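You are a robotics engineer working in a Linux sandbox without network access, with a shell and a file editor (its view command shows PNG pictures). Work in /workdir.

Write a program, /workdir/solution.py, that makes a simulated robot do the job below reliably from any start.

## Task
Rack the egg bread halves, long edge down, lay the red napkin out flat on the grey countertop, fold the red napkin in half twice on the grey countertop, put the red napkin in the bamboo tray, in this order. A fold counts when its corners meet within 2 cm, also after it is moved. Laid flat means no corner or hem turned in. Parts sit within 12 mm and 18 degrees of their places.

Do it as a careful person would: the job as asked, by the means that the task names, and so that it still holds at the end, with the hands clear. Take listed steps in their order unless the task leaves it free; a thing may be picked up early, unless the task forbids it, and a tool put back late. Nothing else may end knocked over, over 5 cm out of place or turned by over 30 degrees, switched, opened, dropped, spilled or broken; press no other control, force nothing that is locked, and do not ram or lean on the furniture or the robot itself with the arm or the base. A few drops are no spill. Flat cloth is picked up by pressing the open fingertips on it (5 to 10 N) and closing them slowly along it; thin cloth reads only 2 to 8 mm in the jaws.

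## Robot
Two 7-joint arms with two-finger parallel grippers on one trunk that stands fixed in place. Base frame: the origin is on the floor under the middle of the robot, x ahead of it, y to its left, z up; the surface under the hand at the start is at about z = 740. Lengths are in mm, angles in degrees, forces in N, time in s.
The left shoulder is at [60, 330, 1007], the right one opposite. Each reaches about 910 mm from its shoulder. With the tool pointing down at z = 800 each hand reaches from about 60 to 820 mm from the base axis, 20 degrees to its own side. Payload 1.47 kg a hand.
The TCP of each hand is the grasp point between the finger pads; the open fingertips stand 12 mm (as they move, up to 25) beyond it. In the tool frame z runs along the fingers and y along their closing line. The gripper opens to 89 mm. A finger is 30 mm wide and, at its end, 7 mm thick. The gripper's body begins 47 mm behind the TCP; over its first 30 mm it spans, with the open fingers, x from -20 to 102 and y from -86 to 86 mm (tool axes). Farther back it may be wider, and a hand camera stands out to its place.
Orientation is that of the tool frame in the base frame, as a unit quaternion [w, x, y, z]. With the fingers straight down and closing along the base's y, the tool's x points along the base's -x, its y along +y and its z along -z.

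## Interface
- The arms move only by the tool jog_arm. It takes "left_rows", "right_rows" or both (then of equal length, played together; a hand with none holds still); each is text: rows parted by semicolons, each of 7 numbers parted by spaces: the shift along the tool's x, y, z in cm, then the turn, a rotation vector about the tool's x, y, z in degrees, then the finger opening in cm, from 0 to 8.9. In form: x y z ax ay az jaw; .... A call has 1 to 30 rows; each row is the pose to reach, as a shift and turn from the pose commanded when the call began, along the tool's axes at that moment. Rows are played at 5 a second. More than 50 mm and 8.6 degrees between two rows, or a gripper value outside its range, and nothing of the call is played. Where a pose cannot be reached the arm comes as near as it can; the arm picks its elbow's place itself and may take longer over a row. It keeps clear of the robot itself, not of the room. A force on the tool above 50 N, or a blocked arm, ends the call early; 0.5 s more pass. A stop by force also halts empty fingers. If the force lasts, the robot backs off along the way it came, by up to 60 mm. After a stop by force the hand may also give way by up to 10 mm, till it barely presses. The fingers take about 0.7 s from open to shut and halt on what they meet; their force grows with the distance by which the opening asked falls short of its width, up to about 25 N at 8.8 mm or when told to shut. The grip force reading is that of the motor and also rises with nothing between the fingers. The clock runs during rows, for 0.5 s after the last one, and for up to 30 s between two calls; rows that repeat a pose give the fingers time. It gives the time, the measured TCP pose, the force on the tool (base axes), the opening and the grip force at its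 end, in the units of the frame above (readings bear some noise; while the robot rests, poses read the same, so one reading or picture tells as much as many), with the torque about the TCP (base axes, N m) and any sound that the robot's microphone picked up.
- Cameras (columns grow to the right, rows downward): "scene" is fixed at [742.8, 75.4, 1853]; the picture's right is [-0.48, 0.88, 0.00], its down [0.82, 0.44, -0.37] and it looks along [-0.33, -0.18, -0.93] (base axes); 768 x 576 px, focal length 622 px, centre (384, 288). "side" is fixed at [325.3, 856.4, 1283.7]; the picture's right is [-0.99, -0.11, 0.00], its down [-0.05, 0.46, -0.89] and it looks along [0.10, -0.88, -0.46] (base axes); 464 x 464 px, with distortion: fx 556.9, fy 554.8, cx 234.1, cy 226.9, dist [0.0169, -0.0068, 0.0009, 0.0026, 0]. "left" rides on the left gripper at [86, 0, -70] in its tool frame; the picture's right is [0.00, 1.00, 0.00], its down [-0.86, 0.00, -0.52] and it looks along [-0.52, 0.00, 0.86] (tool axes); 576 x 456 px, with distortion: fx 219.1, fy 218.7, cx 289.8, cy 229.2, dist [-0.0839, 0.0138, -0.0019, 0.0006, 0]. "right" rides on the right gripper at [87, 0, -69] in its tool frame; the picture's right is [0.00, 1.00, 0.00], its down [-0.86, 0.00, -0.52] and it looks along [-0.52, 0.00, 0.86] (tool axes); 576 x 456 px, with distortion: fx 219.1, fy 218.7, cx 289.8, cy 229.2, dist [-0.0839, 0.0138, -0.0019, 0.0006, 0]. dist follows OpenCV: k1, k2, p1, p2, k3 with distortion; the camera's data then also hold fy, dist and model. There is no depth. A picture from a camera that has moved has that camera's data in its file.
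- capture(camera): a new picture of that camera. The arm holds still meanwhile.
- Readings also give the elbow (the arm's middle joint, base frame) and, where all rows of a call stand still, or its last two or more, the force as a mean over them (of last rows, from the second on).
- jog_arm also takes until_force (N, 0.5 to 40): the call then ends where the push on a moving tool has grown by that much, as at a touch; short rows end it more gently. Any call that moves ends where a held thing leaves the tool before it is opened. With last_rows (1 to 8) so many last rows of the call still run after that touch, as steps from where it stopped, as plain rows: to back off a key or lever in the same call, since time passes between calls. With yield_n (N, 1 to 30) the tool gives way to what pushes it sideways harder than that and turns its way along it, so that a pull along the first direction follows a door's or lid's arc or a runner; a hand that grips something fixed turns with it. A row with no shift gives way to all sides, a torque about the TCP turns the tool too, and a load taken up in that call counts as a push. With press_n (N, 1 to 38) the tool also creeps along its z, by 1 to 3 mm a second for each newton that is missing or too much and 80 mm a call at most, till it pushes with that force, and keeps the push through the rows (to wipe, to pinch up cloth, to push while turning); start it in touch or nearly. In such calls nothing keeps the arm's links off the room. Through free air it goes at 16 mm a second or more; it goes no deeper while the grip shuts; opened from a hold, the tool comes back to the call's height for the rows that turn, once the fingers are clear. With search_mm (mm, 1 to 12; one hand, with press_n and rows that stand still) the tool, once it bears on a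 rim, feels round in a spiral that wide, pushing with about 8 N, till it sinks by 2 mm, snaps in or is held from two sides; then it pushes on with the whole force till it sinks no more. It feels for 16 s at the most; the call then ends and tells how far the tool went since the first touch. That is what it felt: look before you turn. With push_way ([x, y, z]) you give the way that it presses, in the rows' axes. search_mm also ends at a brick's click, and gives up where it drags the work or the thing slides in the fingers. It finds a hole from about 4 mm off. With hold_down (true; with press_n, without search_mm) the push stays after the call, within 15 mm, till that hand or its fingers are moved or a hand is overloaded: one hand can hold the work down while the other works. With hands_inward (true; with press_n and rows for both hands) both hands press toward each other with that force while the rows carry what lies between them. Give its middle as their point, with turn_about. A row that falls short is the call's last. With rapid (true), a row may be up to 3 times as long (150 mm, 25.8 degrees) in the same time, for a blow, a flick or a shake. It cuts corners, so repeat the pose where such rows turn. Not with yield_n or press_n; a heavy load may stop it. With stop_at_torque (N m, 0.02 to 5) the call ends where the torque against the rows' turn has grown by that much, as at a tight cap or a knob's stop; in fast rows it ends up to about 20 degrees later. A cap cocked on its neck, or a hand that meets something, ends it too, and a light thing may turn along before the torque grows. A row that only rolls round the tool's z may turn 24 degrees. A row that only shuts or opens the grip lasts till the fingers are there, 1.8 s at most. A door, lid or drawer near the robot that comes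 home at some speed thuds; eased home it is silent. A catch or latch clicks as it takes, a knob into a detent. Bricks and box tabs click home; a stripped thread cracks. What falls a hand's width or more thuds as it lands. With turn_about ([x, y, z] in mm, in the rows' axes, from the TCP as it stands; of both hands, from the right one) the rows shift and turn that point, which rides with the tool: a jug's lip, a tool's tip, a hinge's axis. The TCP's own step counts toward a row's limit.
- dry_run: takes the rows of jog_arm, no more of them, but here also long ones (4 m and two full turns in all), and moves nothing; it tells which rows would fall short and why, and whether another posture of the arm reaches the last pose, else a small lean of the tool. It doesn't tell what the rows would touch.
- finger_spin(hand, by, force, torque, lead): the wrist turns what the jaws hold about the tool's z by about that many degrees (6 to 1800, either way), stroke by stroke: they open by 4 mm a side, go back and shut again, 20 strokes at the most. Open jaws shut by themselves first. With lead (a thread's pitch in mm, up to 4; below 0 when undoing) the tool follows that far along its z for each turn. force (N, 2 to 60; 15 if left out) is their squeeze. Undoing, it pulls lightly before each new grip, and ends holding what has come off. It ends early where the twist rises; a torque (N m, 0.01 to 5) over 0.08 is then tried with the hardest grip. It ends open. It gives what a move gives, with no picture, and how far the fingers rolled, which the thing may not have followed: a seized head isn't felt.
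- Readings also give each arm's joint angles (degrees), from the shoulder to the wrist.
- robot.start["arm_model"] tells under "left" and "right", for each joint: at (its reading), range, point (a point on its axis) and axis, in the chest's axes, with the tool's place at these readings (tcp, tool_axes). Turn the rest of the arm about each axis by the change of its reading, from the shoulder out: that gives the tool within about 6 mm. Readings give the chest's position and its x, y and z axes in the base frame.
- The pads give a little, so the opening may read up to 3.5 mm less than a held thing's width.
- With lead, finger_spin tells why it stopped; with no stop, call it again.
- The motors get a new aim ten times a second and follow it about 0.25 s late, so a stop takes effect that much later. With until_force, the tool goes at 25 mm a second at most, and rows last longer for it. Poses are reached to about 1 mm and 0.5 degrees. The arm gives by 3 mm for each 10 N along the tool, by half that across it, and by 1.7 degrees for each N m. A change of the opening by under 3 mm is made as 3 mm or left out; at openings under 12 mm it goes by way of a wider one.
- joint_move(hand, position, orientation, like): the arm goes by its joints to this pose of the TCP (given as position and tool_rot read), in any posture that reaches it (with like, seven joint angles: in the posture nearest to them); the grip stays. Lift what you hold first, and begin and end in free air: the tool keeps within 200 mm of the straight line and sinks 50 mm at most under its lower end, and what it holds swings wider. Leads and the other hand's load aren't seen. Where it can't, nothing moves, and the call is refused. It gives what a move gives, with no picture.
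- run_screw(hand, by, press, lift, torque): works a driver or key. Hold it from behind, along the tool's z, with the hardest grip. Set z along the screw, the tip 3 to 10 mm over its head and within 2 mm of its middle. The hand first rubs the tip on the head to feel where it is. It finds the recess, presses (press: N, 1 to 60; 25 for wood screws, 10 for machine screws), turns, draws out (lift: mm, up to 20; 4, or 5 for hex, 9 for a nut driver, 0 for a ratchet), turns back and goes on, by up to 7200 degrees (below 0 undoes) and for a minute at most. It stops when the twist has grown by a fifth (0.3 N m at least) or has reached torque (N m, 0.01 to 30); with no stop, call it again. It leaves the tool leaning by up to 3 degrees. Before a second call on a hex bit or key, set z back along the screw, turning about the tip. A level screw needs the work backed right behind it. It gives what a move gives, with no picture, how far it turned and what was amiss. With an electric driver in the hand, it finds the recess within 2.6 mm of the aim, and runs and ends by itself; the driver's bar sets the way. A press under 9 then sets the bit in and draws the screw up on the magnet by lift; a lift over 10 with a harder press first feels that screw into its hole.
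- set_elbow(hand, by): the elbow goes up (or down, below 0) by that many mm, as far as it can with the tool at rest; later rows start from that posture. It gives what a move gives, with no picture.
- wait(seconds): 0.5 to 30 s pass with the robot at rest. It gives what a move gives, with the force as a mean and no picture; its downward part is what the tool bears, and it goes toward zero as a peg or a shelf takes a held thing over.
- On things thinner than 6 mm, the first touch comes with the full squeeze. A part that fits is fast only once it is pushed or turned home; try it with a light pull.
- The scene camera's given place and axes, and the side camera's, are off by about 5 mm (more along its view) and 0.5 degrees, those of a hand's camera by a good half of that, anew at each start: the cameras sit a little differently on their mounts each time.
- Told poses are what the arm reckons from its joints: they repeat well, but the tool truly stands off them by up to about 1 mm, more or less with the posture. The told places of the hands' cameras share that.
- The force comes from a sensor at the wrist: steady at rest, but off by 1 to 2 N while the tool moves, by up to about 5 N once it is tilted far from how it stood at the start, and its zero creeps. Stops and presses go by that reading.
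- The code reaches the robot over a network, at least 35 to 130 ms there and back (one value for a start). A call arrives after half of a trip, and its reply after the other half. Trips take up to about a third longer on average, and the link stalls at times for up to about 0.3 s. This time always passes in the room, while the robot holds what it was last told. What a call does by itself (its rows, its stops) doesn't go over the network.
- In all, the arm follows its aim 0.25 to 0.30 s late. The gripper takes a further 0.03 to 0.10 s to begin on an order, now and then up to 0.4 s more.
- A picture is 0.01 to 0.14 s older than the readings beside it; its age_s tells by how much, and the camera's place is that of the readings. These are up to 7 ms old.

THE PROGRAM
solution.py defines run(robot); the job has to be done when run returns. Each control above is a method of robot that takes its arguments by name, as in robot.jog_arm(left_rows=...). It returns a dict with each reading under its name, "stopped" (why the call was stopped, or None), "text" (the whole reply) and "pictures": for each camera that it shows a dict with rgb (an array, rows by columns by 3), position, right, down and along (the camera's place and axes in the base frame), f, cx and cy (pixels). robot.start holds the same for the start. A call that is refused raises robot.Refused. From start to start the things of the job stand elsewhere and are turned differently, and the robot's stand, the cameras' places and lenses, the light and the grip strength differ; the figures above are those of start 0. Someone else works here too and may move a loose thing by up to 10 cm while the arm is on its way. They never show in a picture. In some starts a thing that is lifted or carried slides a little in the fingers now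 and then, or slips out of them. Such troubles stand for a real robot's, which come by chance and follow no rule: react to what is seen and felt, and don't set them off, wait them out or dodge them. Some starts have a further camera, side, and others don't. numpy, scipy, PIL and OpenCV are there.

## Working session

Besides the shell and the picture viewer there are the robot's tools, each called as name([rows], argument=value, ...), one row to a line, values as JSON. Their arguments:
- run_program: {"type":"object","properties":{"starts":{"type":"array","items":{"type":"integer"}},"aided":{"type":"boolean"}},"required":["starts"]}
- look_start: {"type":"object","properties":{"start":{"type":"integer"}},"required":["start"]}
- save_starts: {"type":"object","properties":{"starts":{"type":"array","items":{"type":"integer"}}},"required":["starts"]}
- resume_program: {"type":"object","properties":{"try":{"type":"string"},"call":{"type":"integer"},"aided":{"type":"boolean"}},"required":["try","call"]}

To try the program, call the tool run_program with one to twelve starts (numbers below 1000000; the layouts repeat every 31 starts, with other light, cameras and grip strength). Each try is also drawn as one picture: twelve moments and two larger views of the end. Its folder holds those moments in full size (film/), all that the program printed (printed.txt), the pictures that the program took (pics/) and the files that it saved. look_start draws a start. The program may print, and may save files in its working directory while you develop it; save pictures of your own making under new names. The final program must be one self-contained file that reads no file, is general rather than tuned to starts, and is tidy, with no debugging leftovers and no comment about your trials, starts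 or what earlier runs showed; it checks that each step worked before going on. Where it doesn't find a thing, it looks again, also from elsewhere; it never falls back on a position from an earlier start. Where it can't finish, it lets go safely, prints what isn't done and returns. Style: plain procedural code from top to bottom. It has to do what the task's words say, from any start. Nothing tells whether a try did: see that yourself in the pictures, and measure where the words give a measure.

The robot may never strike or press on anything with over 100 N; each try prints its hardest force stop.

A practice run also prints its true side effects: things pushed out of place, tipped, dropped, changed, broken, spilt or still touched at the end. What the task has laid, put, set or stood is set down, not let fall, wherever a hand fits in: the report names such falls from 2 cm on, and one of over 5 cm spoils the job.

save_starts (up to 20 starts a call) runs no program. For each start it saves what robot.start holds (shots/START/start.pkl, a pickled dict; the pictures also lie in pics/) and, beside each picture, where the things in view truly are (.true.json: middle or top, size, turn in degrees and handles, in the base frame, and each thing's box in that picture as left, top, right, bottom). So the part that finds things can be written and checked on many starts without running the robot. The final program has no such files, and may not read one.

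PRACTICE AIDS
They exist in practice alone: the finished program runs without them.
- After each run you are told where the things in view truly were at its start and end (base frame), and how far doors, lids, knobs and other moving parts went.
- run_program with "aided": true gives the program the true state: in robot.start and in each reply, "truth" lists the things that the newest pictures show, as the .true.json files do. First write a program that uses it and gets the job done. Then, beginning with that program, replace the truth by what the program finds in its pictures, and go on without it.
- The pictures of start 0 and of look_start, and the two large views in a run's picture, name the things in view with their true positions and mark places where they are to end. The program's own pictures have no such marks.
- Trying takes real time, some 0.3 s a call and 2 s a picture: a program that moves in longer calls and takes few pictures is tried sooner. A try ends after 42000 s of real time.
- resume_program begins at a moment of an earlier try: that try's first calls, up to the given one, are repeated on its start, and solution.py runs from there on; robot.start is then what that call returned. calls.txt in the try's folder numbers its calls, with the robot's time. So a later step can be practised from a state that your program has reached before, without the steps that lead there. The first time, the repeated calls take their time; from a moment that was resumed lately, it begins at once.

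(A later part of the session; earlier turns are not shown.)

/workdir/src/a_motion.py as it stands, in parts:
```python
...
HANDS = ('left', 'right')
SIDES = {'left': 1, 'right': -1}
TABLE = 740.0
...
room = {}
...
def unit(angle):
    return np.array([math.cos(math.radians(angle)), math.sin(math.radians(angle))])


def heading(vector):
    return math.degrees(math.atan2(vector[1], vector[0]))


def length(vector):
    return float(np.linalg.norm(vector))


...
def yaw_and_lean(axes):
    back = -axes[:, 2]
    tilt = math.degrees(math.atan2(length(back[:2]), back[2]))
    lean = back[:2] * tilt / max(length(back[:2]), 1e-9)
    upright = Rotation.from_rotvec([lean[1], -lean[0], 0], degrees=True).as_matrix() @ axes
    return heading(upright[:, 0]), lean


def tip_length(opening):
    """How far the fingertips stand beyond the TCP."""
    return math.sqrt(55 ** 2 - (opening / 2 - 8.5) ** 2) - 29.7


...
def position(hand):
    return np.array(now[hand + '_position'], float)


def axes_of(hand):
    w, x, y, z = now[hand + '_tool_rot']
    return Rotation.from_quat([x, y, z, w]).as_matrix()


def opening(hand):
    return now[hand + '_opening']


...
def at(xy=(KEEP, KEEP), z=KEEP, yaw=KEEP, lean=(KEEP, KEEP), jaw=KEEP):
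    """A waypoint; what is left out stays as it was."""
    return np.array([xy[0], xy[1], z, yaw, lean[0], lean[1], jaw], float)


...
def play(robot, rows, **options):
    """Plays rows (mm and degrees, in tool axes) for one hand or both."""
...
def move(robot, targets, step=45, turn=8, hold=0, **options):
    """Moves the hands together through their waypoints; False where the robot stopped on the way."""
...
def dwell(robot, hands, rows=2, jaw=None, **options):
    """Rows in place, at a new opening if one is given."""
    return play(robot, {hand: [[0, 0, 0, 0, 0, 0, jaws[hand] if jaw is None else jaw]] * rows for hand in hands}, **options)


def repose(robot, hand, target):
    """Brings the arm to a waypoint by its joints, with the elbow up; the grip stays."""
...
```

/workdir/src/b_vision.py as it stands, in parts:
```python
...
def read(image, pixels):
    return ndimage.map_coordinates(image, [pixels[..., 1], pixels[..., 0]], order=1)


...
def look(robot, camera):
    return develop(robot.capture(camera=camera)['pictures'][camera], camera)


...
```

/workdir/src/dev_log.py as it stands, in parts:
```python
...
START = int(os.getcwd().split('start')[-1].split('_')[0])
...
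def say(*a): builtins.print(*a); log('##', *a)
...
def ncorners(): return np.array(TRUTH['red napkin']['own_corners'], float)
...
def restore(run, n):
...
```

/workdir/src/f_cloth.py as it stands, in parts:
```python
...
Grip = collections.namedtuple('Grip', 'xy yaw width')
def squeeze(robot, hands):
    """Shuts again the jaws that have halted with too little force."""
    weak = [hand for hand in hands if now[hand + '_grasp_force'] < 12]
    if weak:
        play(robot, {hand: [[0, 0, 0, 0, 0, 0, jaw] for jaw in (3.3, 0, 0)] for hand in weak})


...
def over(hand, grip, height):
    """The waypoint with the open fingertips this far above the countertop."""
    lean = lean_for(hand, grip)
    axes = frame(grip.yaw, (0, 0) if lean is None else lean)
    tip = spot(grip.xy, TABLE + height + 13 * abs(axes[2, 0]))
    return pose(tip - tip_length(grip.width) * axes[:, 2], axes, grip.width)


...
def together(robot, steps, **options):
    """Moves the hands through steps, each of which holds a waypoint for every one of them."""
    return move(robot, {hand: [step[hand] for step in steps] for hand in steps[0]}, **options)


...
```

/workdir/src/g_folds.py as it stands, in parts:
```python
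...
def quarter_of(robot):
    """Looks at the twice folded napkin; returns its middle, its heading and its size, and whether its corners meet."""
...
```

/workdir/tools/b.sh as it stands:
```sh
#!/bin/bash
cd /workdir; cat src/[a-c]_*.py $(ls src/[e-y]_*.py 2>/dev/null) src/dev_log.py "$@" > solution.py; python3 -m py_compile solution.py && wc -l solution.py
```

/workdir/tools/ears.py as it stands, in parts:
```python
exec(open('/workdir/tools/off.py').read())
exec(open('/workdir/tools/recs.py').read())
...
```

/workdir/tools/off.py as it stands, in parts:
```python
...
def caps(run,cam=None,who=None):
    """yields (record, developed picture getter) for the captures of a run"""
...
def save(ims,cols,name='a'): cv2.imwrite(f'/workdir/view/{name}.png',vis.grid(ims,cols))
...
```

View /workdir/view/a.png

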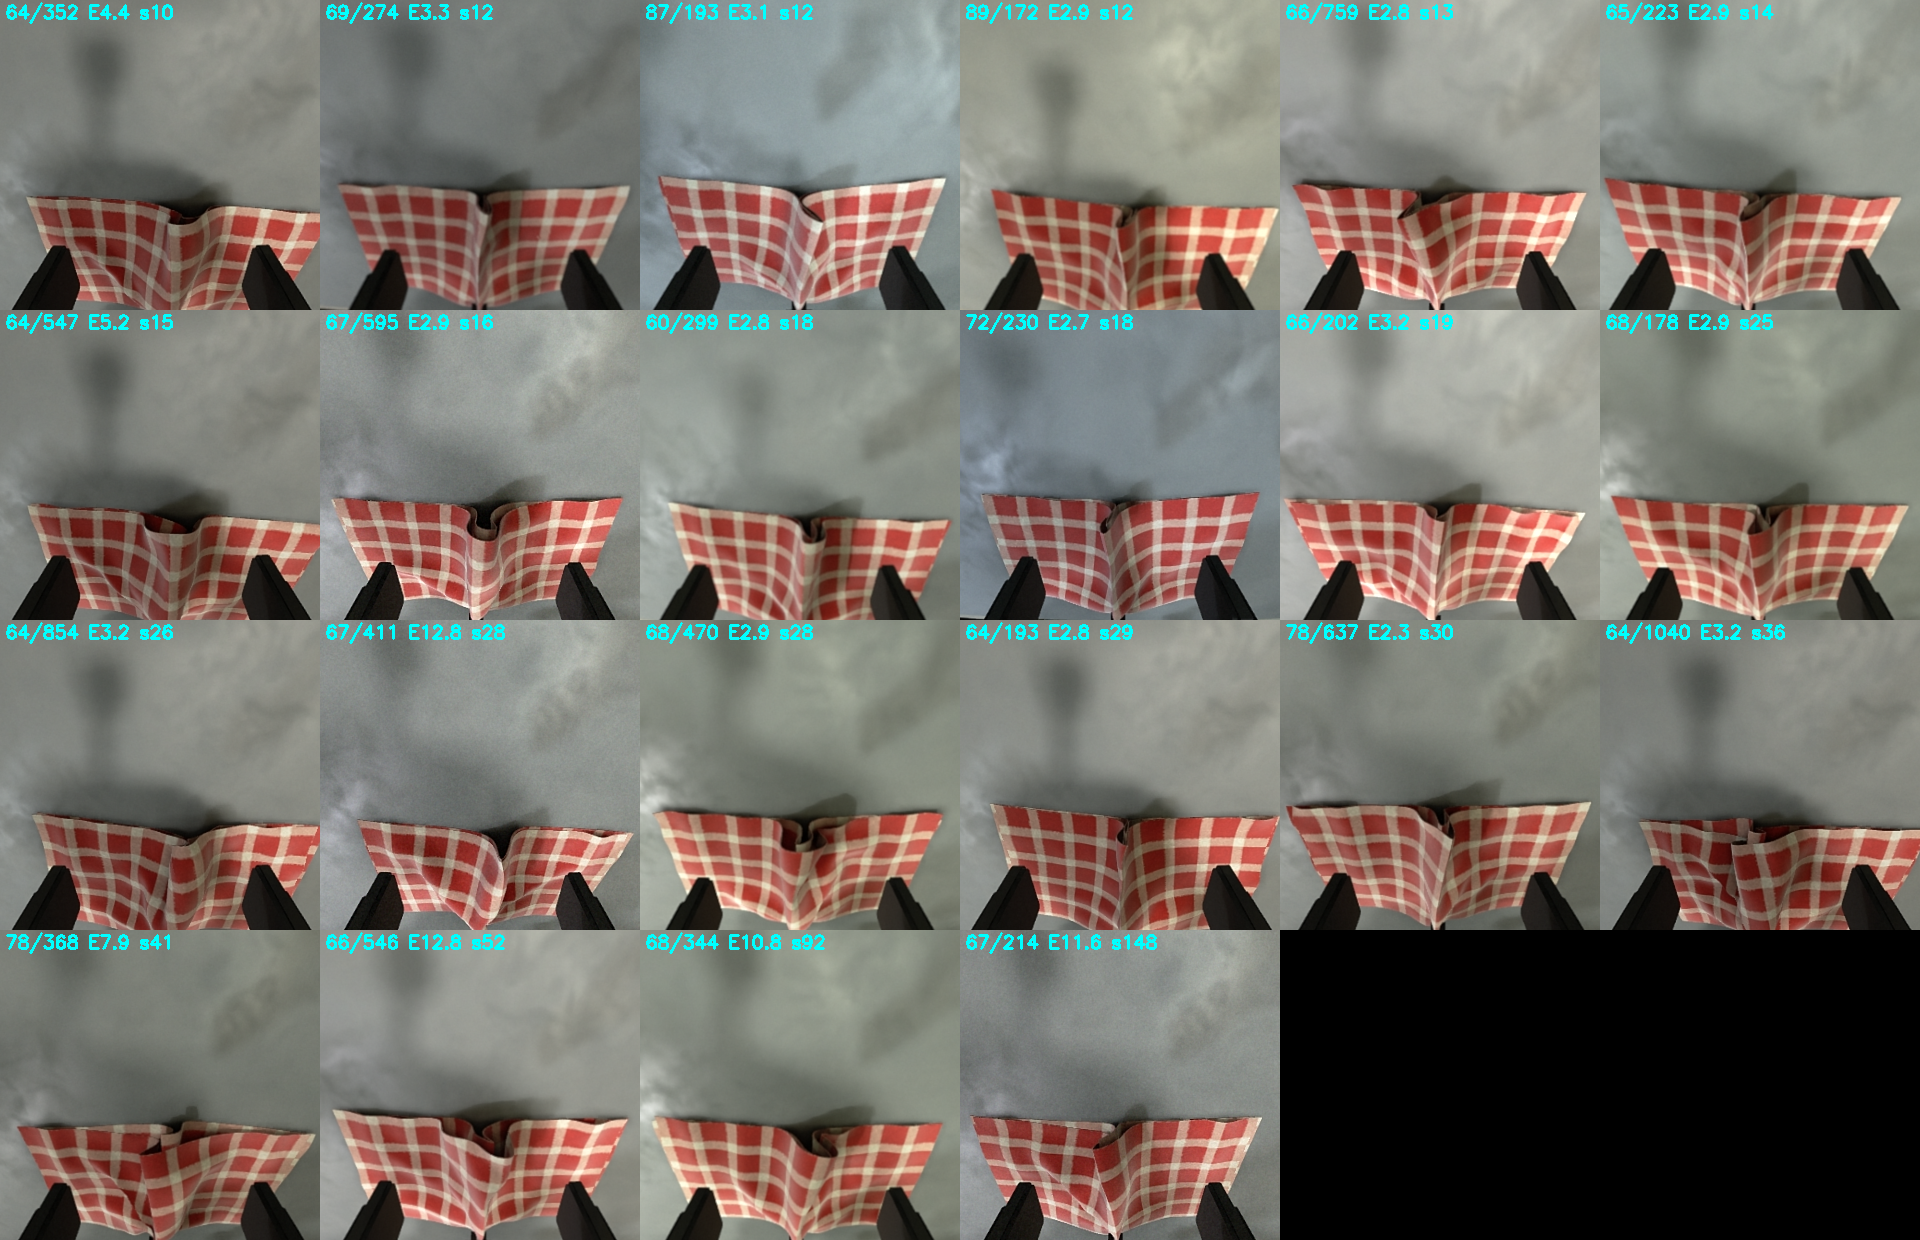

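```bash
cd /workdir; sed -n '/^189 /,/^209 /p' runs/033_start64/log.txt | cut -c1-260; cat dev/e16.py | head -40
```

```text
189 1678s t=332.4 gather jog press_n=7 |l [456,76,764] y-179 l-0,0 F[-1.5,0.8,8.9] j50.4/1.5 q7=-142 T[-0.11,-0.0,-0.01]
190 1709s t=335.2 close_along jog press_n=7 |l [457,75,766] y180 l-0,0 F[-0.6,-1.0,7.6] j2.8/28.0 q7=-143 T[0.06,-0.04,-0.0]
191 1734s t=336.8 close_along jog  |l [455,76,766] y180 l-0,-0 F[0.5,-0.3,2.5] j2.8/27.8 q7=-143
192 1801s t=339.0 fold_again jog  |l [420,77,799] y180 l-15,0 F[-0.3,0.1,-0.1] j2.8/27.6 q7=-119 |r [584,75,851] y-0 l2,-5 F[0.2,0.2,-0.1] j88.4/0.0 q7=35
193 1805s t=None fold_again cap camera=right nap [[579,211,741],[579,206,742],[576,-55,742],[576,-57,741]] 0.43
194 1837s t=340.2 clamp jog  |r [526,76,816] y-0 l4,0 F[0.4,0.0,0.3] j44.4/0.0 q7=40
195 1870s t=341.4 clamp jog  |r [525,76,770] y-0 l4,0 F[0.3,0.0,-0.1] j44.4/0.1 q7=40
196 2048s t=348.8 clamp jog  |r [525,76,772] y-1 l4,0 F[0.3,0.2,1.5] j2.8/26.4 q7=41
##   M [2.8] E 2.8
197 2082s t=350.4 together jog  |l [418,77,871] y180 l-24,-0 F[-0.9,-0.1,-0.1] j2.8/27.3 q7=-110 |r [526,76,859] y0 l-5,0 F[0.2,0.0,-0.4] j2.8/25.8 q7=45
198 2121s t=352.8 together jog  |l [440,196,940] y180 l-24,0 F[-0.8,-0.2,0.0] j2.8/28.2 q7=-138 |r [549,195,930] y0 l-5,-0 F[0.2,0.2,-0.4] j2.8/25.9 q7=48
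199 2192s t=356.6 together jog  |l [441,-66,778] y180 l-24,-20 F[-0.9,0.1,0.2] j2.8/28.1 q7=-93 |r [550,-64,778] y0 l-5,-20 F[0.2,0.0,-0.3] j2.4/26.8 q7=3
200 2211s t=357.8 fold_again jog  |l [441,-66,778] y180 l-24,-20 F[-0.6,0.1,0.3] j26.0/0.0 q7=-94 |r [550,-64,778] y0 l-5,-20 F[0.1,-0.3,-0.3] j25.6/0.0 q7=3
201 2227s t=360.1 together jog  |l [440,-94,901] y-180 l-24,-10 F[-0.9,-0.3,0.4] j26.0/0.1 q7=-102 |r [549,-96,890] y-0 l-5,-10 F[0.0,0.6,-0.1] j25.6/0.1 q7=19
202 2232s t=362.6 fold_again jog  |l [421,76,940] y-140 l-0,0 F[-0.7,0.2,0.1] j26.0/0.0 q7=-105 |r [569,-96,920] y-0 l0,-0 F[0.3,0.0,-0.3] j25.6/0.0 q7=27
203 2236s t=364.0 view_napkin jog  |l [420,76,939] y-140 l0,0 F[-0.5,0.0,0.1] j87.6/0.0 q7=-105
204 2249s t=369.1 view_napkin joi hand=left |l [506,98,935] y90 l-0,0 F[-0.4,-0.2,-0.1] j87.6/0.0 q7=117
205 2252s t=370.4 view_napkin jog  |r [569,-96,920] y0 l-0,-0 F[0.2,-0.1,-0.3] j87.6/0.0 q7=27
206 2262s t=373.0 view_napkin joi hand=right |r [505,-72,935] y-90 l-0,0 F[0.4,0.2,-0.4] j87.6/0.1 q7=121
207 2263s t=None view_napkin cap camera=left nap [[619,68,741],[619,49,744],[619,42,742],[610,70,741]] 0.27
208 2264s t=None view_napkin cap camera=right nap [[619,68,741],[619,49,744],[619,42,742],[610,70,741]] 0.27
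## quarter [170. 187.] -9 (0.6, [-6.0, 6.0]) 29 [[2,11,0],[2,-8,3],[2,-15,1],[-7,13,0]]
209 2266s t=None lookouts cap camera=scene nap [[619,68,741],[619,49,744],[619,42,742],[610,70,741]] 0.27
def main(robot):
    k = START // 31 % 12; R = 'right'; L = 'left'
    flat0(robot); info = ''; a = None
    fold1(robot, 90, 0)
    move(robot, {L: at((420, 300), 900, lean=(0, 0)), R: at((470, 100), 900, 0, (0, 0), 84)})
    cap(robot, R); C = ncorners(); xb = C[:, 0].mean(); x0 = xb - 164
    phi = heading(C[1] + C[2] - C[0] - C[3]) - 90; u = unit(phi); M = C[:, :2].mean(0) - u * 164; y0 = M[1]
    say('fold1', nap())
    Z = np.zeros(2); d = np.array([0, -1. if k % 2 else 1.])
    repose(robot, L, [x0 - 20, y0 + 60, 900], -150)
    wm, zm, lean, drag = [(50, 800, 15, 35), (44, 790, 15, 35), (50, 795, 20, 25)][k // 2 % 3]
    two = k >= 6; s = 120 if two else 88
    move(robot, {R: at((xb + 30, y0), 850, 0, (8, 0)), L: at((x0, y0), 850, -180, (0, 0))})
    a = pinchr(robot, {L: (M + u * 17, phi - 180, wm, Z)})
    move(robot, {L: at(position(L)[:2] - u * drag, zm, lean=-u * lean), R: at((x0 + 150, y0), 850)}, step=10, hold=1)
    cap(robot, 'side'); cap(robot, R); C = ncorners()[:, :2]; info = nap()
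    G = position(L)[:2]; phi = heading(C.mean(0) - G); u = unit(phi)
    a += clamp(robot, R, G + u * (s - 12), phi, 44, 6, u * (4 if two else 10), over=50)
    cap(robot, R); cap(robot, 'side'); info += nap()
    end = np.array([x0 + 50, -50 if d[1] < 0 else 190])
    if two:
        gap = length(position(L) - position(R)); drop = math.degrees(math.asin((position(L)[2] - position(R)[2]) / gap))
        ln = {L: -lean - drop * .6, R: 4 - drop * .6}; sg = {L: -1, R: 1}; dz = {L: gap * math.sin(math.radians(drop * .4)), R: 0}; gap *= math.cos(math.radians(drop * .4))
        yw = {L: -180, R: 0}; X = np.array([1., 0]); mid = (position(L) + position(R))[:2] / 2
        move(robot, {h: at(mid + u * sg[h] * gap / 2, 860 + dz[h], lean=u * ln[h]) for h in HANDS}, step=20)
        W = lambda h, s, z, t: at(end + d * s + X * sg[h] * gap / 2, z + dz[h] * (z - 770) / 160, yw[h], d * t + X * ln[h])
        move(robot, {h: W(h, -260, 930, 0) for h in HANDS}, step=22, turn=5, hold=1)
        cap(robot, 'side'); cap(robot, R); info += nap()
        move(robot, {h: [W(h, s, z, t) for s, z, t in [(-215, 890, 0), (-130, 868, 0), (-25, 785, 20), (0, 778, 20)]] for h in HANDS}, step=22)
        cap(robot, 'side'); dwell(robot, HANDS, 2, jaw=26)
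        move(robot, {h: W(h, 45, 825, 20) for h in HANDS}, step=15)
        move(robot, {L: at((300, 300), 950, -90, (0, 0))}); repose(robot, L, [130, 560, 950], 40)
    else:
        dwell(robot, [L], 2, jaw=26)
        move(robot, {L: [at(position(L)[:2] - [45, 0], zm + 35), at((330, 100), 900, lean=(0, 0))]}, step=25)
        repose(robot, L, [130, 560, 950], 40)
        move(robot, {R: at(z=800, yaw=0, lean=(0, 0))}, step=15)
        info += lay1(robot, R, end, d)
    cap(robot, 'side'); c = np.array(TRUTH['red napkin']['centre'][:2])
    move(robot, {R: reach(R, c + [10, 0], 900, 0, (0, 0), 84)})
```

```bash
cd /workdir; cat > dev/f_base.py <<'E'
def peek(robot, tag, cams=('right',)):
    for c in cams: look(robot, c)
    C = ncorners(); far = room['far']; side = np.array([-far[1], far[0]])
    o = C[:, :2].mean(0); S = np.sort((C[:, :2] - o) @ side)
    say(tag, 'side', ((C[:, :2] - o) @ side).round().astype(int).tolist(), 'far', ((C[:, :2] - o) @ far).round().astype(int).tolist(), 'z', (C[:, 2] - 740).round().astype(int).tolist(), opening('left'), opening('right'))
def lay_quarter(robot, far, leans):
    span = position('left') - position('right')
    slope = math.degrees(math.asin(span[2] / length(span)))
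    rest, gap = length(span) * unit(0.4 * slope)[::-1]
    leans = {h: leans[h] - 0.6 * slope for h in HANDS}
    def both(centre, z, along, lean=0):
        return {hand: at(centre - SIDES[hand] * gap / 2 * along, z + (hand == 'left') * rest * min((z - 770) / 90, 1),
                         heading(-SIDES[hand] * along), leans[hand] * along + (0, -lean)) for hand in HANDS}
    end, ahead = room['work'] + (-70, -140), unit(0)
    together(robot, [both((position('left') + position('right'))[:2] / 2, 860, far)], step=20)
    together(robot, [both(end + (0, 260), 930, ahead)], step=22, turn=5, hold=1)
    peek(robot, 'hang')
    together(robot, [both(end + (0, back), z, ahead, lean) for back, z, lean in ((215, 890, 0), (130, 868, 0), (25, 785, 20), (0, 778, 20))], step=22)
    dwell(robot, HANDS, 2, 26)
    together(robot, [both(end - (0, 45), 825, ahead, 20), both(end - (0, 30), 890, ahead, 10)], step=18)
    move(robot, {'left': at(position('left')[:2] + (-20, 170), 940, -140, (0, 0)), 'right': at(position('right')[:2] + (20, 0), 920, lean=(0, 0))})
    room['napkin'] = end + (10, 78)
def begin(robot):
    run_, n = {64: ('033_start64', 191), 68: ('033_start68', 176), 67: ('033_start67', 212), 60: ('033_start60', 297), 72: ('033_start72', 228), 66: ('033_start66', 200)}[START]
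    restore(run_, n)
    far = room['far'] = -unit(yaw_and_lean(axes_of('left'))[0])
    return far
E
cat > dev/f1.py <<'E'
def main(robot):
    far = begin(robot)
    peak = position('left')[:2] - 35 * far
    move(robot, {'left': at(peak, 800, lean=-15 * far), 'right': at(peak + 168 * far, 850)}, step=10, hold=1)
    peek(robot, 'ridge')
    R = 'right'; yaw = heading(far)
    move(robot, {R: at(peak + 55 * far, TABLE + 85, yaw, 10 * far, 44)})
    move(robot, {R: at(z=TABLE + 18 + tip_length(44))}, step=25, hold=1)
    dwell(robot, [R], 2, 13)
    peek(robot, 'comb0')
    move(robot, {R: at(peak + 112 * far, TABLE + 8 + tip_length(13), yaw, 4 * far)}, step=10, hold=1)
    peek(robot, 'comb1')
    dwell(robot, [R], 3, 0); squeeze(robot, [R])
    peek(robot, 'shut')
    lay_quarter(robot, far, {'left': -15, 'right': 4})
    quarter_of(robot)
E
tools/b.sh dev/f_base.py dev/f1.py
```

```text
1668 solution.py
```

resume_program(try="033_start67", call=212, aided=true)

```text
start 67: the program ran to its end; ended at 400 s after 24 calls; force stops 0; side effects: none; picture: runs/034_start67/film.png
truly, at the start (base frame, mm): toast rack middle [615.0, -469.0, 761.0], turned 153.0 degrees; egg bread half middle [290.0, -273.0, 748.0], turned -6.0 degrees; egg bread half middle [304.0, -159.0, 748.0], turned -178.0 degrees; egg bread half middle [506.0, -292.0, 748.0], turned -176.0 degrees; egg bread half middle [687.0, -312.0, 748.0], turned 112.0 degrees; red napkin middle [478.0, -71.0, 757.0], its own corners [[436.0, -106.0, 741.0], [381.0, -45.0, 750.0], [435.0, 17.0, 741.0], [585.0, -149.0, 741.0]], 32% lying open; grey countertop top [548.0, 153.0, 740.0], turned 90.0 degrees; napkin tray top [369.0, -458.0, 745.0], turned -91.0 degrees; bamboo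 tray middle [369.0, -458.0, 755.0], turned -91.0 degrees
truly, at the end (base frame, mm): toast rack middle [615.0, -469.0, 761.0], turned 153.0 degrees; egg bread half middle [596.0, -503.0, 771.0], turned 153.0 degrees; egg bread half middle [609.0, -482.0, 771.0], turned 153.0 degrees; egg bread half middle [622.0, -457.0, 771.0], turned 153.0 degrees; egg bread half middle [632.0, -435.0, 771.0], turned 153.0 degrees; red napkin middle [486.0, -10.0, 744.0], its own corners [[569.0, 67.0, 741.0], [573.0, 65.0, 741.0], [577.0, 54.0, 743.0], [579.0, 40.0, 741.0]], 27% lying open; grey countertop top [548.0, 153.0, 740.0], turned 90.0 degrees; napkin tray top [369.0, -458.0, 745.0], turned -91.0 degrees; bamboo tray middle [369.0, -458.0, 755.0], turned -91.0 degrees
ridge side [-138, 137, 134, -134] far [0, 0, -1, 0] z [1, 1, 2, 2] 3.2 87.9
comb0 side [-132, 133, 126, -127] far [3, 0, -4, 2] z [1, 1, 2, 2] 3.2 12.8
comb1 side [-133, 133, 126, -127] far [0, 1, -1, 1] z [1, 1, 2, 2] 3.2 12.8
shut side [-132, 129, 122, -118] far [-4, 0, 0, 3] z [1, 1, 2, 2] 3.2 3.5
hang side [-19, 5, 25, -12] far [-1, -2, -2, 5] z [32, 30, 47, 49] 3.2 2.9
quarter [174. 174.] -10 (0.71, [-4.0, 0.0]) 29 [[-6,10,0],[-2,8,0],[2,-2,2],[4,-16,0]]
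```

```bash
cd /workdir; ls runs | tail -3; cat > /tmp/v.py <<'E'
exec(open('/workdir/tools/off.py').read())
ims=[]
for run in sys.argv[1:]:
  for r in caps(run,'right'):
    im=cv2.imread(r['file'])[60:400,110:470].copy()
    cv2.putText(im,f"{run[:3]} {r['n']} {r['who']}",(5,18),0,0.6,(255,255,0),2); ims.append(im)
save(ims,int(os.environ.get('C',6)))
E
python3 /tmp/v.py 034_start67
```

```text
033_start87
033_start89
034_start67
```

View /workdir/view/a.png

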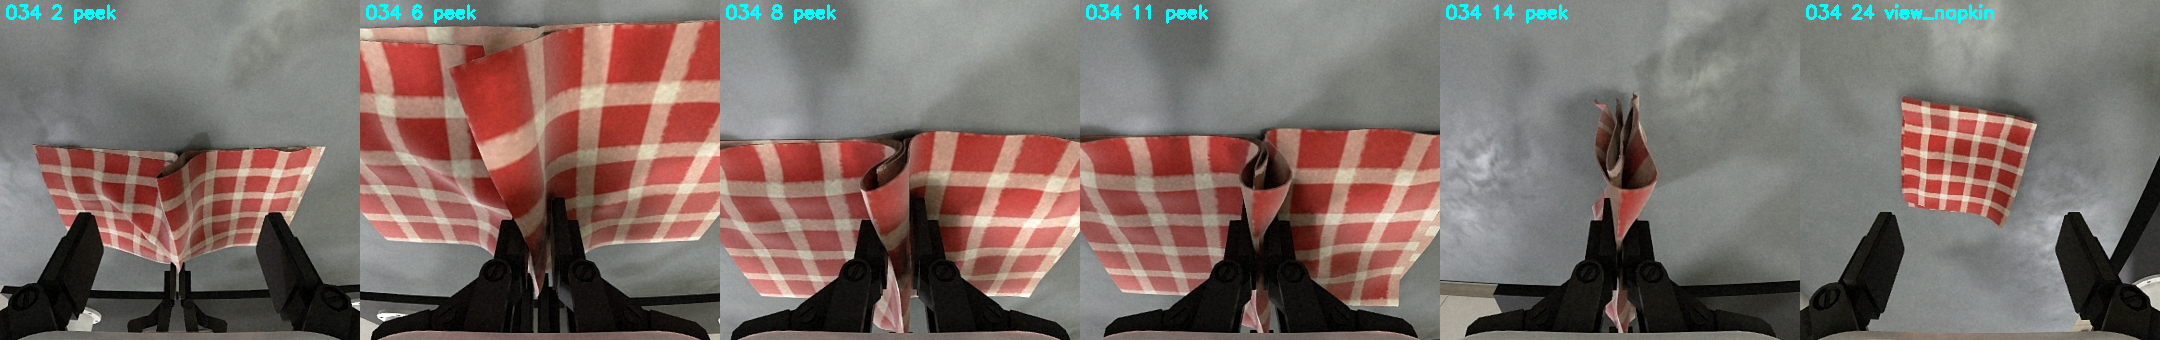

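```bash
cd /workdir; tail -2 runs/034_start67/calls.txt; tail -3 runs/034_start67/log.txt | cut -c1-150
cat >> dev/f_base.py <<'E'
def relay(robot, lie):
    middle, yaw, size = lie
    grip = Grip(middle - (size[1] / 2 - 1) * unit(yaw + 90), yaw, 30)
    move(robot, {'left': at(position('left')[:2] + (-60, 120), 960)})
    repose(robot, 'right', at(grip.xy, 900, yaw, (0, 0)))
    move(robot, {'right': over('right', grip, 60)}, hold=1)
    move(robot, {'right': over('right', grip, 7)}, step=25)
    dwell(robot, ['right'], 3, press_n=6)
    play(robot, {'right': [[0, (max(jaw, 5) - grip.width) / 2, tip_length(grip.width) - tip_length(jaw), 0, 0, 0, jaw]
                           for jaw in np.linspace(grip.width, 0, 11)[1:]]}, press_n=6)
    play(robot, {'right': [[0, 0, -rise, 0, 0, 0, 0] for rise in (1.5, 3, 4, 4, 4)]})
    squeeze(robot, ['right'])
    say('edge', opening('right'))
    start, out = position('right')[:2], axes_of('right')[:2, 1]
    end = room['work'] + (-10, -140)
    move(robot, {'right': [at(start + 10 * out, 812), at(start - 20 * out, 900), at(end + (0, 260), 935, 0)]}, step=22, hold=1)
    peek(robot, 'hang')
    move(robot, {'right': [at(end + (0, back), z, 0, (0, -lean)) for back, z, lean in ((215, 890, 0), (130, 868, 0), (25, 785, 20), (0, 778, 20))]}, step=22)
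    dwell(robot, ['right'], 2, 26)
    move(robot, {'right': [at(end - (0, 45), 825), at(end - (0, 30), 890, lean=(0, 0))]}, step=18)
    room['napkin'] = end + (0, 78)
E
cat > dev/f1.py <<'E'
def main(robot):
    far = begin(robot)
    peak = position('left')[:2] - 35 * far
    move(robot, {'left': at(peak, 800, lean=-15 * far), 'right': at(peak + 168 * far, 850)}, step=10, hold=1)
    R = 'right'; yaw = heading(far)
    move(robot, {R: at(peak + 62 * far, TABLE + 85, yaw, 8 * far, 44)})
    move(robot, {R: at(z=TABLE + 20 + tip_length(44))}, step=25, hold=1)
    dwell(robot, [R], 3, 0); squeeze(robot, [R])
    peek(robot, 'shut')
    lay_quarter(robot, far, {'left': -15, 'right': 8})
    *lie, neat = quarter_of(robot)
    relay(robot, lie)
    quarter_of(robot)
E
tools/b.sh dev/f_base.py dev/f1.py
```

```text
235 399.4 s capture
236 399.9 s capture
24 3080s t=None view_napkin cap camera=right nap [[569,67,741],[573,65,741],[577,54,743],[579,40,741]] 0.27
## quarter [174. 174.] -10 (0.71, [-4.0, 0.0]) 29 [[-6,10,0],[-2,8,0],[2,-2,2],[4,-16,0]]
END 399.3
1686 solution.py
```

resume_program(try="033_start67", call=212, aided=true)

```text
start 67: the program ran to its end; ended at 425 s after 48 calls; force stops 0; side effects: none; picture: runs/035_start67/film.png
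truly, at the start (base frame, mm): toast rack middle [615.0, -469.0, 761.0], turned 153.0 degrees; egg bread half middle [290.0, -273.0, 748.0], turned -6.0 degrees; egg bread half middle [304.0, -159.0, 748.0], turned -178.0 degrees; egg bread half middle [506.0, -292.0, 748.0], turned -176.0 degrees; egg bread half middle [687.0, -312.0, 748.0], turned 112.0 degrees; red napkin middle [478.0, -71.0, 757.0], its own corners [[436.0, -106.0, 741.0], [381.0, -45.0, 750.0], [435.0, 17.0, 741.0], [585.0, -149.0, 741.0]], 32% lying open; grey countertop top [548.0, 153.0, 740.0], turned 90.0 degrees; napkin tray top [369.0, -458.0, 745.0], turned -91.0 degrees; bamboo tray middle [369.0, -458.0, 755.0], turned -91.0 degrees
truly, at the end (base frame, mm): toast rack middle [615.0, -469.0, 761.0], turned 153.0 degrees; egg bread half middle [596.0, -503.0, 771.0], turned 153.0 degrees; egg bread half middle [609.0, -482.0, 771.0], turned 153.0 degrees; egg bread half middle [622.0, -457.0, 771.0], turned 153.0 degrees; egg bread half middle [632.0, -435.0, 771.0], turned 153.0 degrees; red napkin middle [492.0, 117.0, 750.0], its own corners [[566.0, 163.0, 741.0], [570.0, 162.0, 742.0], [574.0, 150.0, 744.0], [571.0, 132.0, 741.0]], 18% lying open; grey countertop top [548.0, 153.0, 740.0], turned 90.0 degrees; napkin tray top [369.0, -458.0, 745.0], turned -91.0 degrees
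shut side [-129, 129, 122, -121] far [0, 2, 0, -2] z [1, 1, 2, 2] 3.2 2.9
hang side [-10, 11, 21, -22] far [3, 2, -5, 0] z [17, 19, 33, 30] 3.2 2.9
quarter [168. 138.] 0 [] 32 [[-3,11,0],[-2,10,0],[2,-1,3],[2,-21,0]]
edge 0.0
hang side [11, 10, -2, -20] far [-4, 0, 4, 1] z [1, 2, 4, 1] 87.6 0.0
quarter [174. 146.] -13 (0.66, [-12.0, -6.0]) 31 [[-4,11,0],[0,10,1],[4,-2,3],[1,-20,0]]
```

```bash
cd /workdir; head -22 runs/035_start67/log.txt | cut -c1-250
```

```text
1 61s t=356.1 main jog  |l [372,81,799] y179 l-15,0 F[0.4,0.0,-0.2] j3.2/19.6 q7=-114 |r [539,78,850] y-0 l8,0 F[0.0,0.1,0.0] j87.9/0.1 q7=39
2 83s t=357.3 main jog  |r [436,78,826] y-1 l8,-0 F[5.6,0.5,0.3] j43.5/0.1 q7=45
3 103s t=358.5 main jog  |r [437,77,785] y-1 l9,-1 F[7.5,-0.5,1.6] j43.5/0.0 q7=43
4 128s t=360.2 main jog  |r [437,77,785] y-1 l9,-1 F[7.3,-0.5,1.4] j2.9/19.8 q7=43
5 131s t=None peek cap camera=right nap [[519,-52,741],[526,206,741],[523,199,742],[518,-44,742]] 0.4
## shut side [-129, 129, 122, -121] far [0, 2, 0, -2] z [1, 1, 2, 2] 3.2 2.9
6 158s t=361.9 together jog  |l [368,81,865] y179 l-22,0 F[-10.5,2.4,-1.5] j3.2/20.0 q7=-106 |r [439,77,859] y-1 l3,-0 F[10.4,-2.2,1.1] j2.9/20.0 q7=47
7 195s t=364.2 together jog  |l [415,195,934] y-180 l-22,0 F[-16.6,4.6,-0.5] j3.2/19.9 q7=-129 |r [486,192,929] y0 l2,-0 F[15.8,-4.6,0.1] j2.9/20.1 q7=51
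8 198s t=None peek cap camera=right nap [[567,185,757],[566,206,759],[560,217,773],[564,174,770]] 0.07
## hang side [-10, 11, 21, -22] far [3, 2, -5, 0] z [17, 19, 33, 30] 3.2 2.9
9 225s t=365.8 together jog  |l [412,138,893] y179 l-22,-0 F[-15.3,-1.8,-1.2] j3.2/20.3 q7=-120 |r [485,132,888] y-1 l2,1 F[15.0,1.8,1.0] j2.9/19.9 q7=49
10 241s t=367.0 lay_quarter jog  |l [411,138,892] y179 l-21,-0 F[-15.5,-1.2,-0.8] j26.1/0.1 q7=-121 |r [485,131,888] y-1 l1,1 F[14.9,1.3,0.8] j25.5/0.0 q7=49
11 254s t=369.5 together jog  |l [411,96,881] y178 l-21,-4 F[-16.7,-6.4,-4.3] j26.1/0.1 q7=-114 |r [484,87,877] y-1 l2,-2 F[16.9,6.7,3.8] j25.5/0.1 q7=68
12 261s t=371.7 lay_quarter jog  |l [396,272,940] y-139 l2,2 F[0.2,0.3,0.0] j26.1/0.1 q7=-117 |r [497,88,917] y0 l-3,-1 F[-0.9,-0.2,0.0] j25.5/0.0 q7=68
13 264s t=372.9 view_napkin jog  |r [497,87,917] y0 l-3,-1 F[-0.2,0.1,-0.4] j88.4/0.0 q7=68
14 270s t=375.0 view_napkin joi hand=right |r [460,-72,936] y-90 l-0,0 F[-0.4,0.2,0.0] j88.4/0.0 q7=123
15 276s t=376.2 view_napkin jog  |l [396,272,940] y-139 l2,2 F[0.4,0.3,-0.1] j87.6/0.0 q7=-117
16 297s t=381.7 view_napkin joi hand=left |l [460,98,935] y90 l-0,-0 F[0.2,0.1,-0.3] j87.6/0.2 q7=120
17 298s t=None view_napkin cap camera=left nap [[567,165,741],[568,164,741],[572,153,744],[572,133,741]] 0.18
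18 300s t=None view_napkin cap camera=right nap [[567,165,741],[568,164,741],[572,153,744],[572,133,741]] 0.18
19 303s t=383.0 view_napkin jog  |l [460,98,935] y90 l-0,-0 F[0.4,0.0,-0.1] j87.6/0.2 q7=120
20 308s t=384.9 view_napkin joi hand=left |l [498,206,935] y90 l-0,-0 F[0.2,0.3,0.1] j87.6/0.1 q7=106
```

```bash
cd /workdir; uptime; nproc; free -m; top -b -n 1 | head -15; cut -c1-40 runs/034_start67/log.txt | head -30; tail -3 runs/035_start67/log.txt | cut -c1-60; df -h /workdir | tail -1
```

```text
 05:20:02 up 1 day,  2:55,  0 users,  load average: 0.00, 0.02, 0.00
2
               total        used        free      shared  buff/cache   available
Mem:            3984         215        3861          13          64        3769
Swap:              0           0           0
top - 05:20:02 up 1 day,  2:55,  0 users,  load average: 0.00, 0.02, 0.00
Tasks: 82 total, 1 running, 81 sleep, 0 d-sleep, 0 stopped, 0 zombie
%Cpu(s):  4.7 us,  0.0 sy,  0.0 ni, 95.3 id,  0.0 wa,  0.0 hi,  0.0 si,  0.0 st 
MiB Mem :   3984.7 total,   3859.6 free,    216.2 used,     65.9 buff/cache     
MiB Swap:      0.0 total,      0.0 free,      0.0 used.   3768.5 avail Mem 

  PID USER      PR  NI    VIRT    RES    SHR S  %CPU  %MEM     TIME+ COMMAND
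  436 root      20   0   26948  21344   5632 S   4.9   0.5  18:28.53 python3.13
    1 root      10 -10   62736  11680   9132 S   0.0   0.3   2:11.85 process_a+
    2 root      20   0       0      0      0 S   0.0   0.0   0:00.04 kthreadd
    3 root      20   0       0      0      0 S   0.0   0.0   0:00.00 pool_work+
    4 root       0 -20       0      0      0 I   0.0   0.0   0:00.00 kworker/R+
    5 root       0 -20       0      0      0 I   0.0   0.0   0:00.00 kworker/R+
    6 root       0 -20       0      0      0 I   0.0   0.0   0:00.00 kworker/R+
    7 root       0 -20       0      0      0 I   0.0   0.0   0:00.00 kworker/R+
1 2458s t=356.1 main jog  |l [372,81,800
2 2460s t=None peek cap camera=right nap
## ridge side [-138, 137, 134, -134] far
3 2478s t=357.5 main jog  |r [430,78,826
4 2494s t=358.8 main jog  |r [432,78,783
5 2603s t=364.6 main jog  |r [432,77,784
6 2606s t=None peek cap camera=right nap
## comb0 side [-132, 133, 126, -127] far
7 2650s t=366.8 main jog  |r [479,81,771
8 2654s t=None peek cap camera=right nap
## comb1 side [-133, 133, 126, -127] far
9 2776s t=373.1 main jog  |r [479,81,772
10 2802s t=374.3 squeeze jog  |r [479,81
11 2805s t=None peek cap camera=right na
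## shut side [-132, 129, 122, -118] far 
12 2843s t=376.1 together jog  |l [370,8
13 2891s t=378.4 together jog  |l [395,1
14 2894s t=None peek cap camera=right na
## hang side [-19, 5, 25, -12] far [-1, 
15 2972s t=382.4 together jog  |l [396,-
16 2993s t=383.6 lay_quarter jog  |l [39
17 3012s t=386.0 together jog  |l [395,-
18 3024s t=388.4 lay_quarter jog  |l [37
19 3032s t=390.0 view_napkin jog  |l [37
20 3053s t=395.1 view_napkin joi hand=le
21 3062s t=396.6 view_napkin jog  |r [52
22 3075s t=399.3 view_napkin joi hand=ri
23 3077s t=None view_napkin cap camera=l
24 3080s t=None view_napkin cap camera=r
## quarter [174. 174.] -10 (0.71, [-4.0,
48 526s t=None view_napkin cap camera=right nap [[566,163,74
## quarter [174. 146.] -13 (0.66, [-12.0, -6.0]) 31 [[-4,11,
END 424.8
/dev/vda        252G  4.1G   78G   6% /
```

```bash
cd /workdir; sed -i 's/^def lay_quarter(robot, far, leans):/def lay_quarter(robot, far, leans, legs=((215, 890, 0), (130, 868, 0), (25, 785, 20), (0, 778, 20))):/; s/together(robot, \[both(end + (0, back), z, ahead, lean) for back, z, lean in ((215, 890, 0), (130, 868, 0), (25, 785, 20), (0, 778, 20))\], step=22)/together(robot, [both(end + (0, back), z, ahead, lean) for back, z, lean in legs], step=22); peek(robot, "down")/; s/together(robot, \[both(end - (0, 45), 825, ahead, 20), both(end - (0, 30), 890, ahead, 10)\], step=18)/together(robot, [both(end - (0, 45), 825, ahead, legs[-1][2]), both(end - (0, 30), 890, ahead, 10)], step=18)/' dev/f_base.py
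cat > dev/f1.py <<'E'
def main(robot):
    far = begin(robot)
    peak = position('left')[:2] - 35 * far
    move(robot, {'left': at(peak, 800, lean=-15 * far), 'right': at(peak + 168 * far, 850)}, step=10, hold=1)
    R = 'right'; yaw = heading(far)
    move(robot, {R: at(peak + 72 * far, TABLE + 85, yaw, 12 * far, 44)})
    move(robot, {R: at(z=TABLE + 28 + tip_length(44))}, step=25, hold=1)
    dwell(robot, [R], 1, 13)
    peek(robot, 'comb0')
    move(robot, {R: at(peak + 112 * far, TABLE + 28 + tip_length(13), yaw, 4 * far)}, step=10)
    dwell(robot, [R], 1, 9)
    peek(robot, 'comb1')
    move(robot, {R: at(z=TABLE + 12 + tip_length(9))}, step=4, hold=1)
    peek(robot, 'funnel')
    dwell(robot, [R], 2, 0); squeeze(robot, [R])
    peek(robot, 'shut')
    lay_quarter(robot, far, {'left': -15, 'right': 4}, ((215, 890, 0), (130, 868, 10), (45, 795, 42), (0, 783, 42)))
    *lie, neat = quarter_of(robot)
    relay(robot, lie)
    quarter_of(robot)
E
tools/b.sh dev/f_base.py dev/f1.py
```

```text
1693 solution.py
```

resume_program(try="033_start67", call=212, aided=true)

```text
start 67: the program ran to its end; ended at 439 s after 45 calls; force stops 0; side effects: none; picture: runs/036_start67/film.png
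truly, at the start (base frame, mm): toast rack middle [615.0, -469.0, 761.0], turned 153.0 degrees; egg bread half middle [290.0, -273.0, 748.0], turned -6.0 degrees; egg bread half middle [304.0, -159.0, 748.0], turned -178.0 degrees; egg bread half middle [506.0, -292.0, 748.0], turned -176.0 degrees; egg bread half middle [687.0, -312.0, 748.0], turned 112.0 degrees; red napkin middle [478.0, -71.0, 757.0], its own corners [[436.0, -106.0, 741.0], [381.0, -45.0, 750.0], [435.0, 17.0, 741.0], [585.0, -149.0, 741.0]], 32% lying open; grey countertop top [548.0, 153.0, 740.0], turned 90.0 degrees; napkin tray top [369.0, -458.0, 745.0], turned -91.0 degrees; bamboo tray middle [369.0, -458.0, 755.0], turned -91.0 degrees
truly, at the end (base frame, mm): toast rack middle [615.0, -469.0, 761.0], turned 153.0 degrees; egg bread half middle [596.0, -503.0, 771.0], turned 153.0 degrees; egg bread half middle [609.0, -482.0, 771.0], turned 153.0 degrees; egg bread half middle [622.0, -457.0, 771.0], turned 153.0 degrees; egg bread half middle [632.0, -435.0, 771.0], turned 153.0 degrees; red napkin middle [510.0, 14.0, 743.0], its own corners [[584.0, 99.0, 741.0], [582.0, 103.0, 741.0], [583.0, 96.0, 743.0], [586.0, 86.0, 741.0]], 26% lying open; grey countertop top [548.0, 153.0, 740.0], turned 90.0 degrees; napkin tray top [369.0, -458.0, 745.0], turned -91.0 degrees
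comb0 side [-135, 136, 130, -130] far [2, 0, -3, 1] z [1, 1, 2, 2] 3.2 12.8
comb1 side [-135, 136, 130, -130] far [2, 0, -3, 1] z [1, 1, 2, 2] 3.2 7.5
funnel side [-135, 136, 128, -130] far [1, 1, -2, 1] z [1, 1, 2, 2] 3.2 7.5
shut side [-131, 131, 125, -125] far [1, 1, -2, 1] z [1, 1, 2, 2] 3.2 2.9
hang side [-13, 9, 17, -14] far [0, 0, -5, 4] z [22, 22, 34, 34] 3.2 2.9
down side [7, 8, -5, -10] far [-3, 2, 2, 0] z [1, 3, 4, 1] 3.2 2.9
quarter [175. 172.] -6 (0.72, [-2.0, -2.0]) 19 [[-3,6,0],[2,8,1],[2,-4,3],[0,-10,0]]
edge 4.3
hang side [5, 10, 17, -32] far [1, -7, 5, 1] z [10, 8, 24, 14] 87.3 4.3
quarter [168. 169.] 3 (0.75, [-2.0, -0.0]) 17 [[0,3,0],[-2,7,0],[-1,0,2],[2,-10,0]]
```

```bash
cd /workdir; C=5 python3 /tmp/v.py 036_start67; grep -v cap runs/036_start67/log.txt | cut -c1-170 | head -16
```

```text
1 58s t=356.1 main jog  |l [372,81,800] y179 l-15,0 F[0.3,0.0,0.0] j3.2/19.6 q7=-114 |r [539,78,850] y-0 l8,0 F[-0.1,0.3,-0.3] j87.9/0.1 q7=39
2 79s t=357.3 main jog  |r [443,78,825] y-1 l12,-0 F[-0.5,-0.1,-0.6] j43.5/0.1 q7=42
3 100s t=358.5 main jog  |r [444,78,791] y-1 l12,-0 F[-0.3,-0.2,-0.5] j43.5/0.1 q7=41
4 190s t=364.2 main jog  |r [444,79,791] y-1 l12,-0 F[-0.4,0.0,-0.5] j12.8/0.9 q7=41
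## comb0 side [-135, 136, 130, -130] far [2, 0, -3, 1] z [1, 1, 2, 2] 3.2 12.8
6 217s t=365.8 main jog  |r [482,79,794] y-1 l4,-0 F[-0.3,-0.1,-0.7] j12.8/0.2 q7=43
7 304s t=371.4 main jog  |r [482,79,794] y-1 l4,-0 F[-0.3,0.1,-0.4] j7.5/0.1 q7=44
## comb1 side [-135, 136, 130, -130] far [2, 0, -3, 1] z [1, 1, 2, 2] 3.2 7.5
9 334s t=373.4 main jog  |r [483,78,777] y-1 l4,-0 F[-0.4,0.1,-0.1] j7.5/0.1 q7=44
## funnel side [-135, 136, 128, -130] far [1, 1, -2, 1] z [1, 1, 2, 2] 3.2 7.5
11 355s t=374.8 main jog  |r [483,78,777] y-1 l4,-0 F[-0.4,0.1,0.1] j2.9/14.9 q7=44
## shut side [-131, 131, 125, -125] far [1, 1, -2, 1] z [1, 1, 2, 2] 3.2 2.9
13 386s t=376.8 together jog  |l [370,81,869] y179 l-22,0 F[0.3,-0.2,-0.3] j3.2/20.2 q7=-107 |r [484,79,861] y-1 l-3,0 F[-0.2,-0.1,-0.1] j2.9/14.2 q7=48
14 422s t=379.0 together jog  |l [394,195,940] y180 l-22,0 F[0.5,-0.1,-0.1] j3.2/19.8 q7=-128 |r [506,196,929] y0 l-3,-0 F[-0.8,0.2,-0.2] j2.9/14.5 q7=52
## hang side [-13, 9, 17, -14] far [0, 0, -5, 4] z [22, 22, 34, 34] 3.2 2.9
16 500s t=383.1 together jog  |l [394,-64,783] y180 l-22,-42 F[-0.1,0.3,0.5] j3.2/19.8 q7=-100 |r [506,-66,784] y-0 l-3,-42 F[-0.1,0.0,0.0] j2.9/14.2 q7=-40
```

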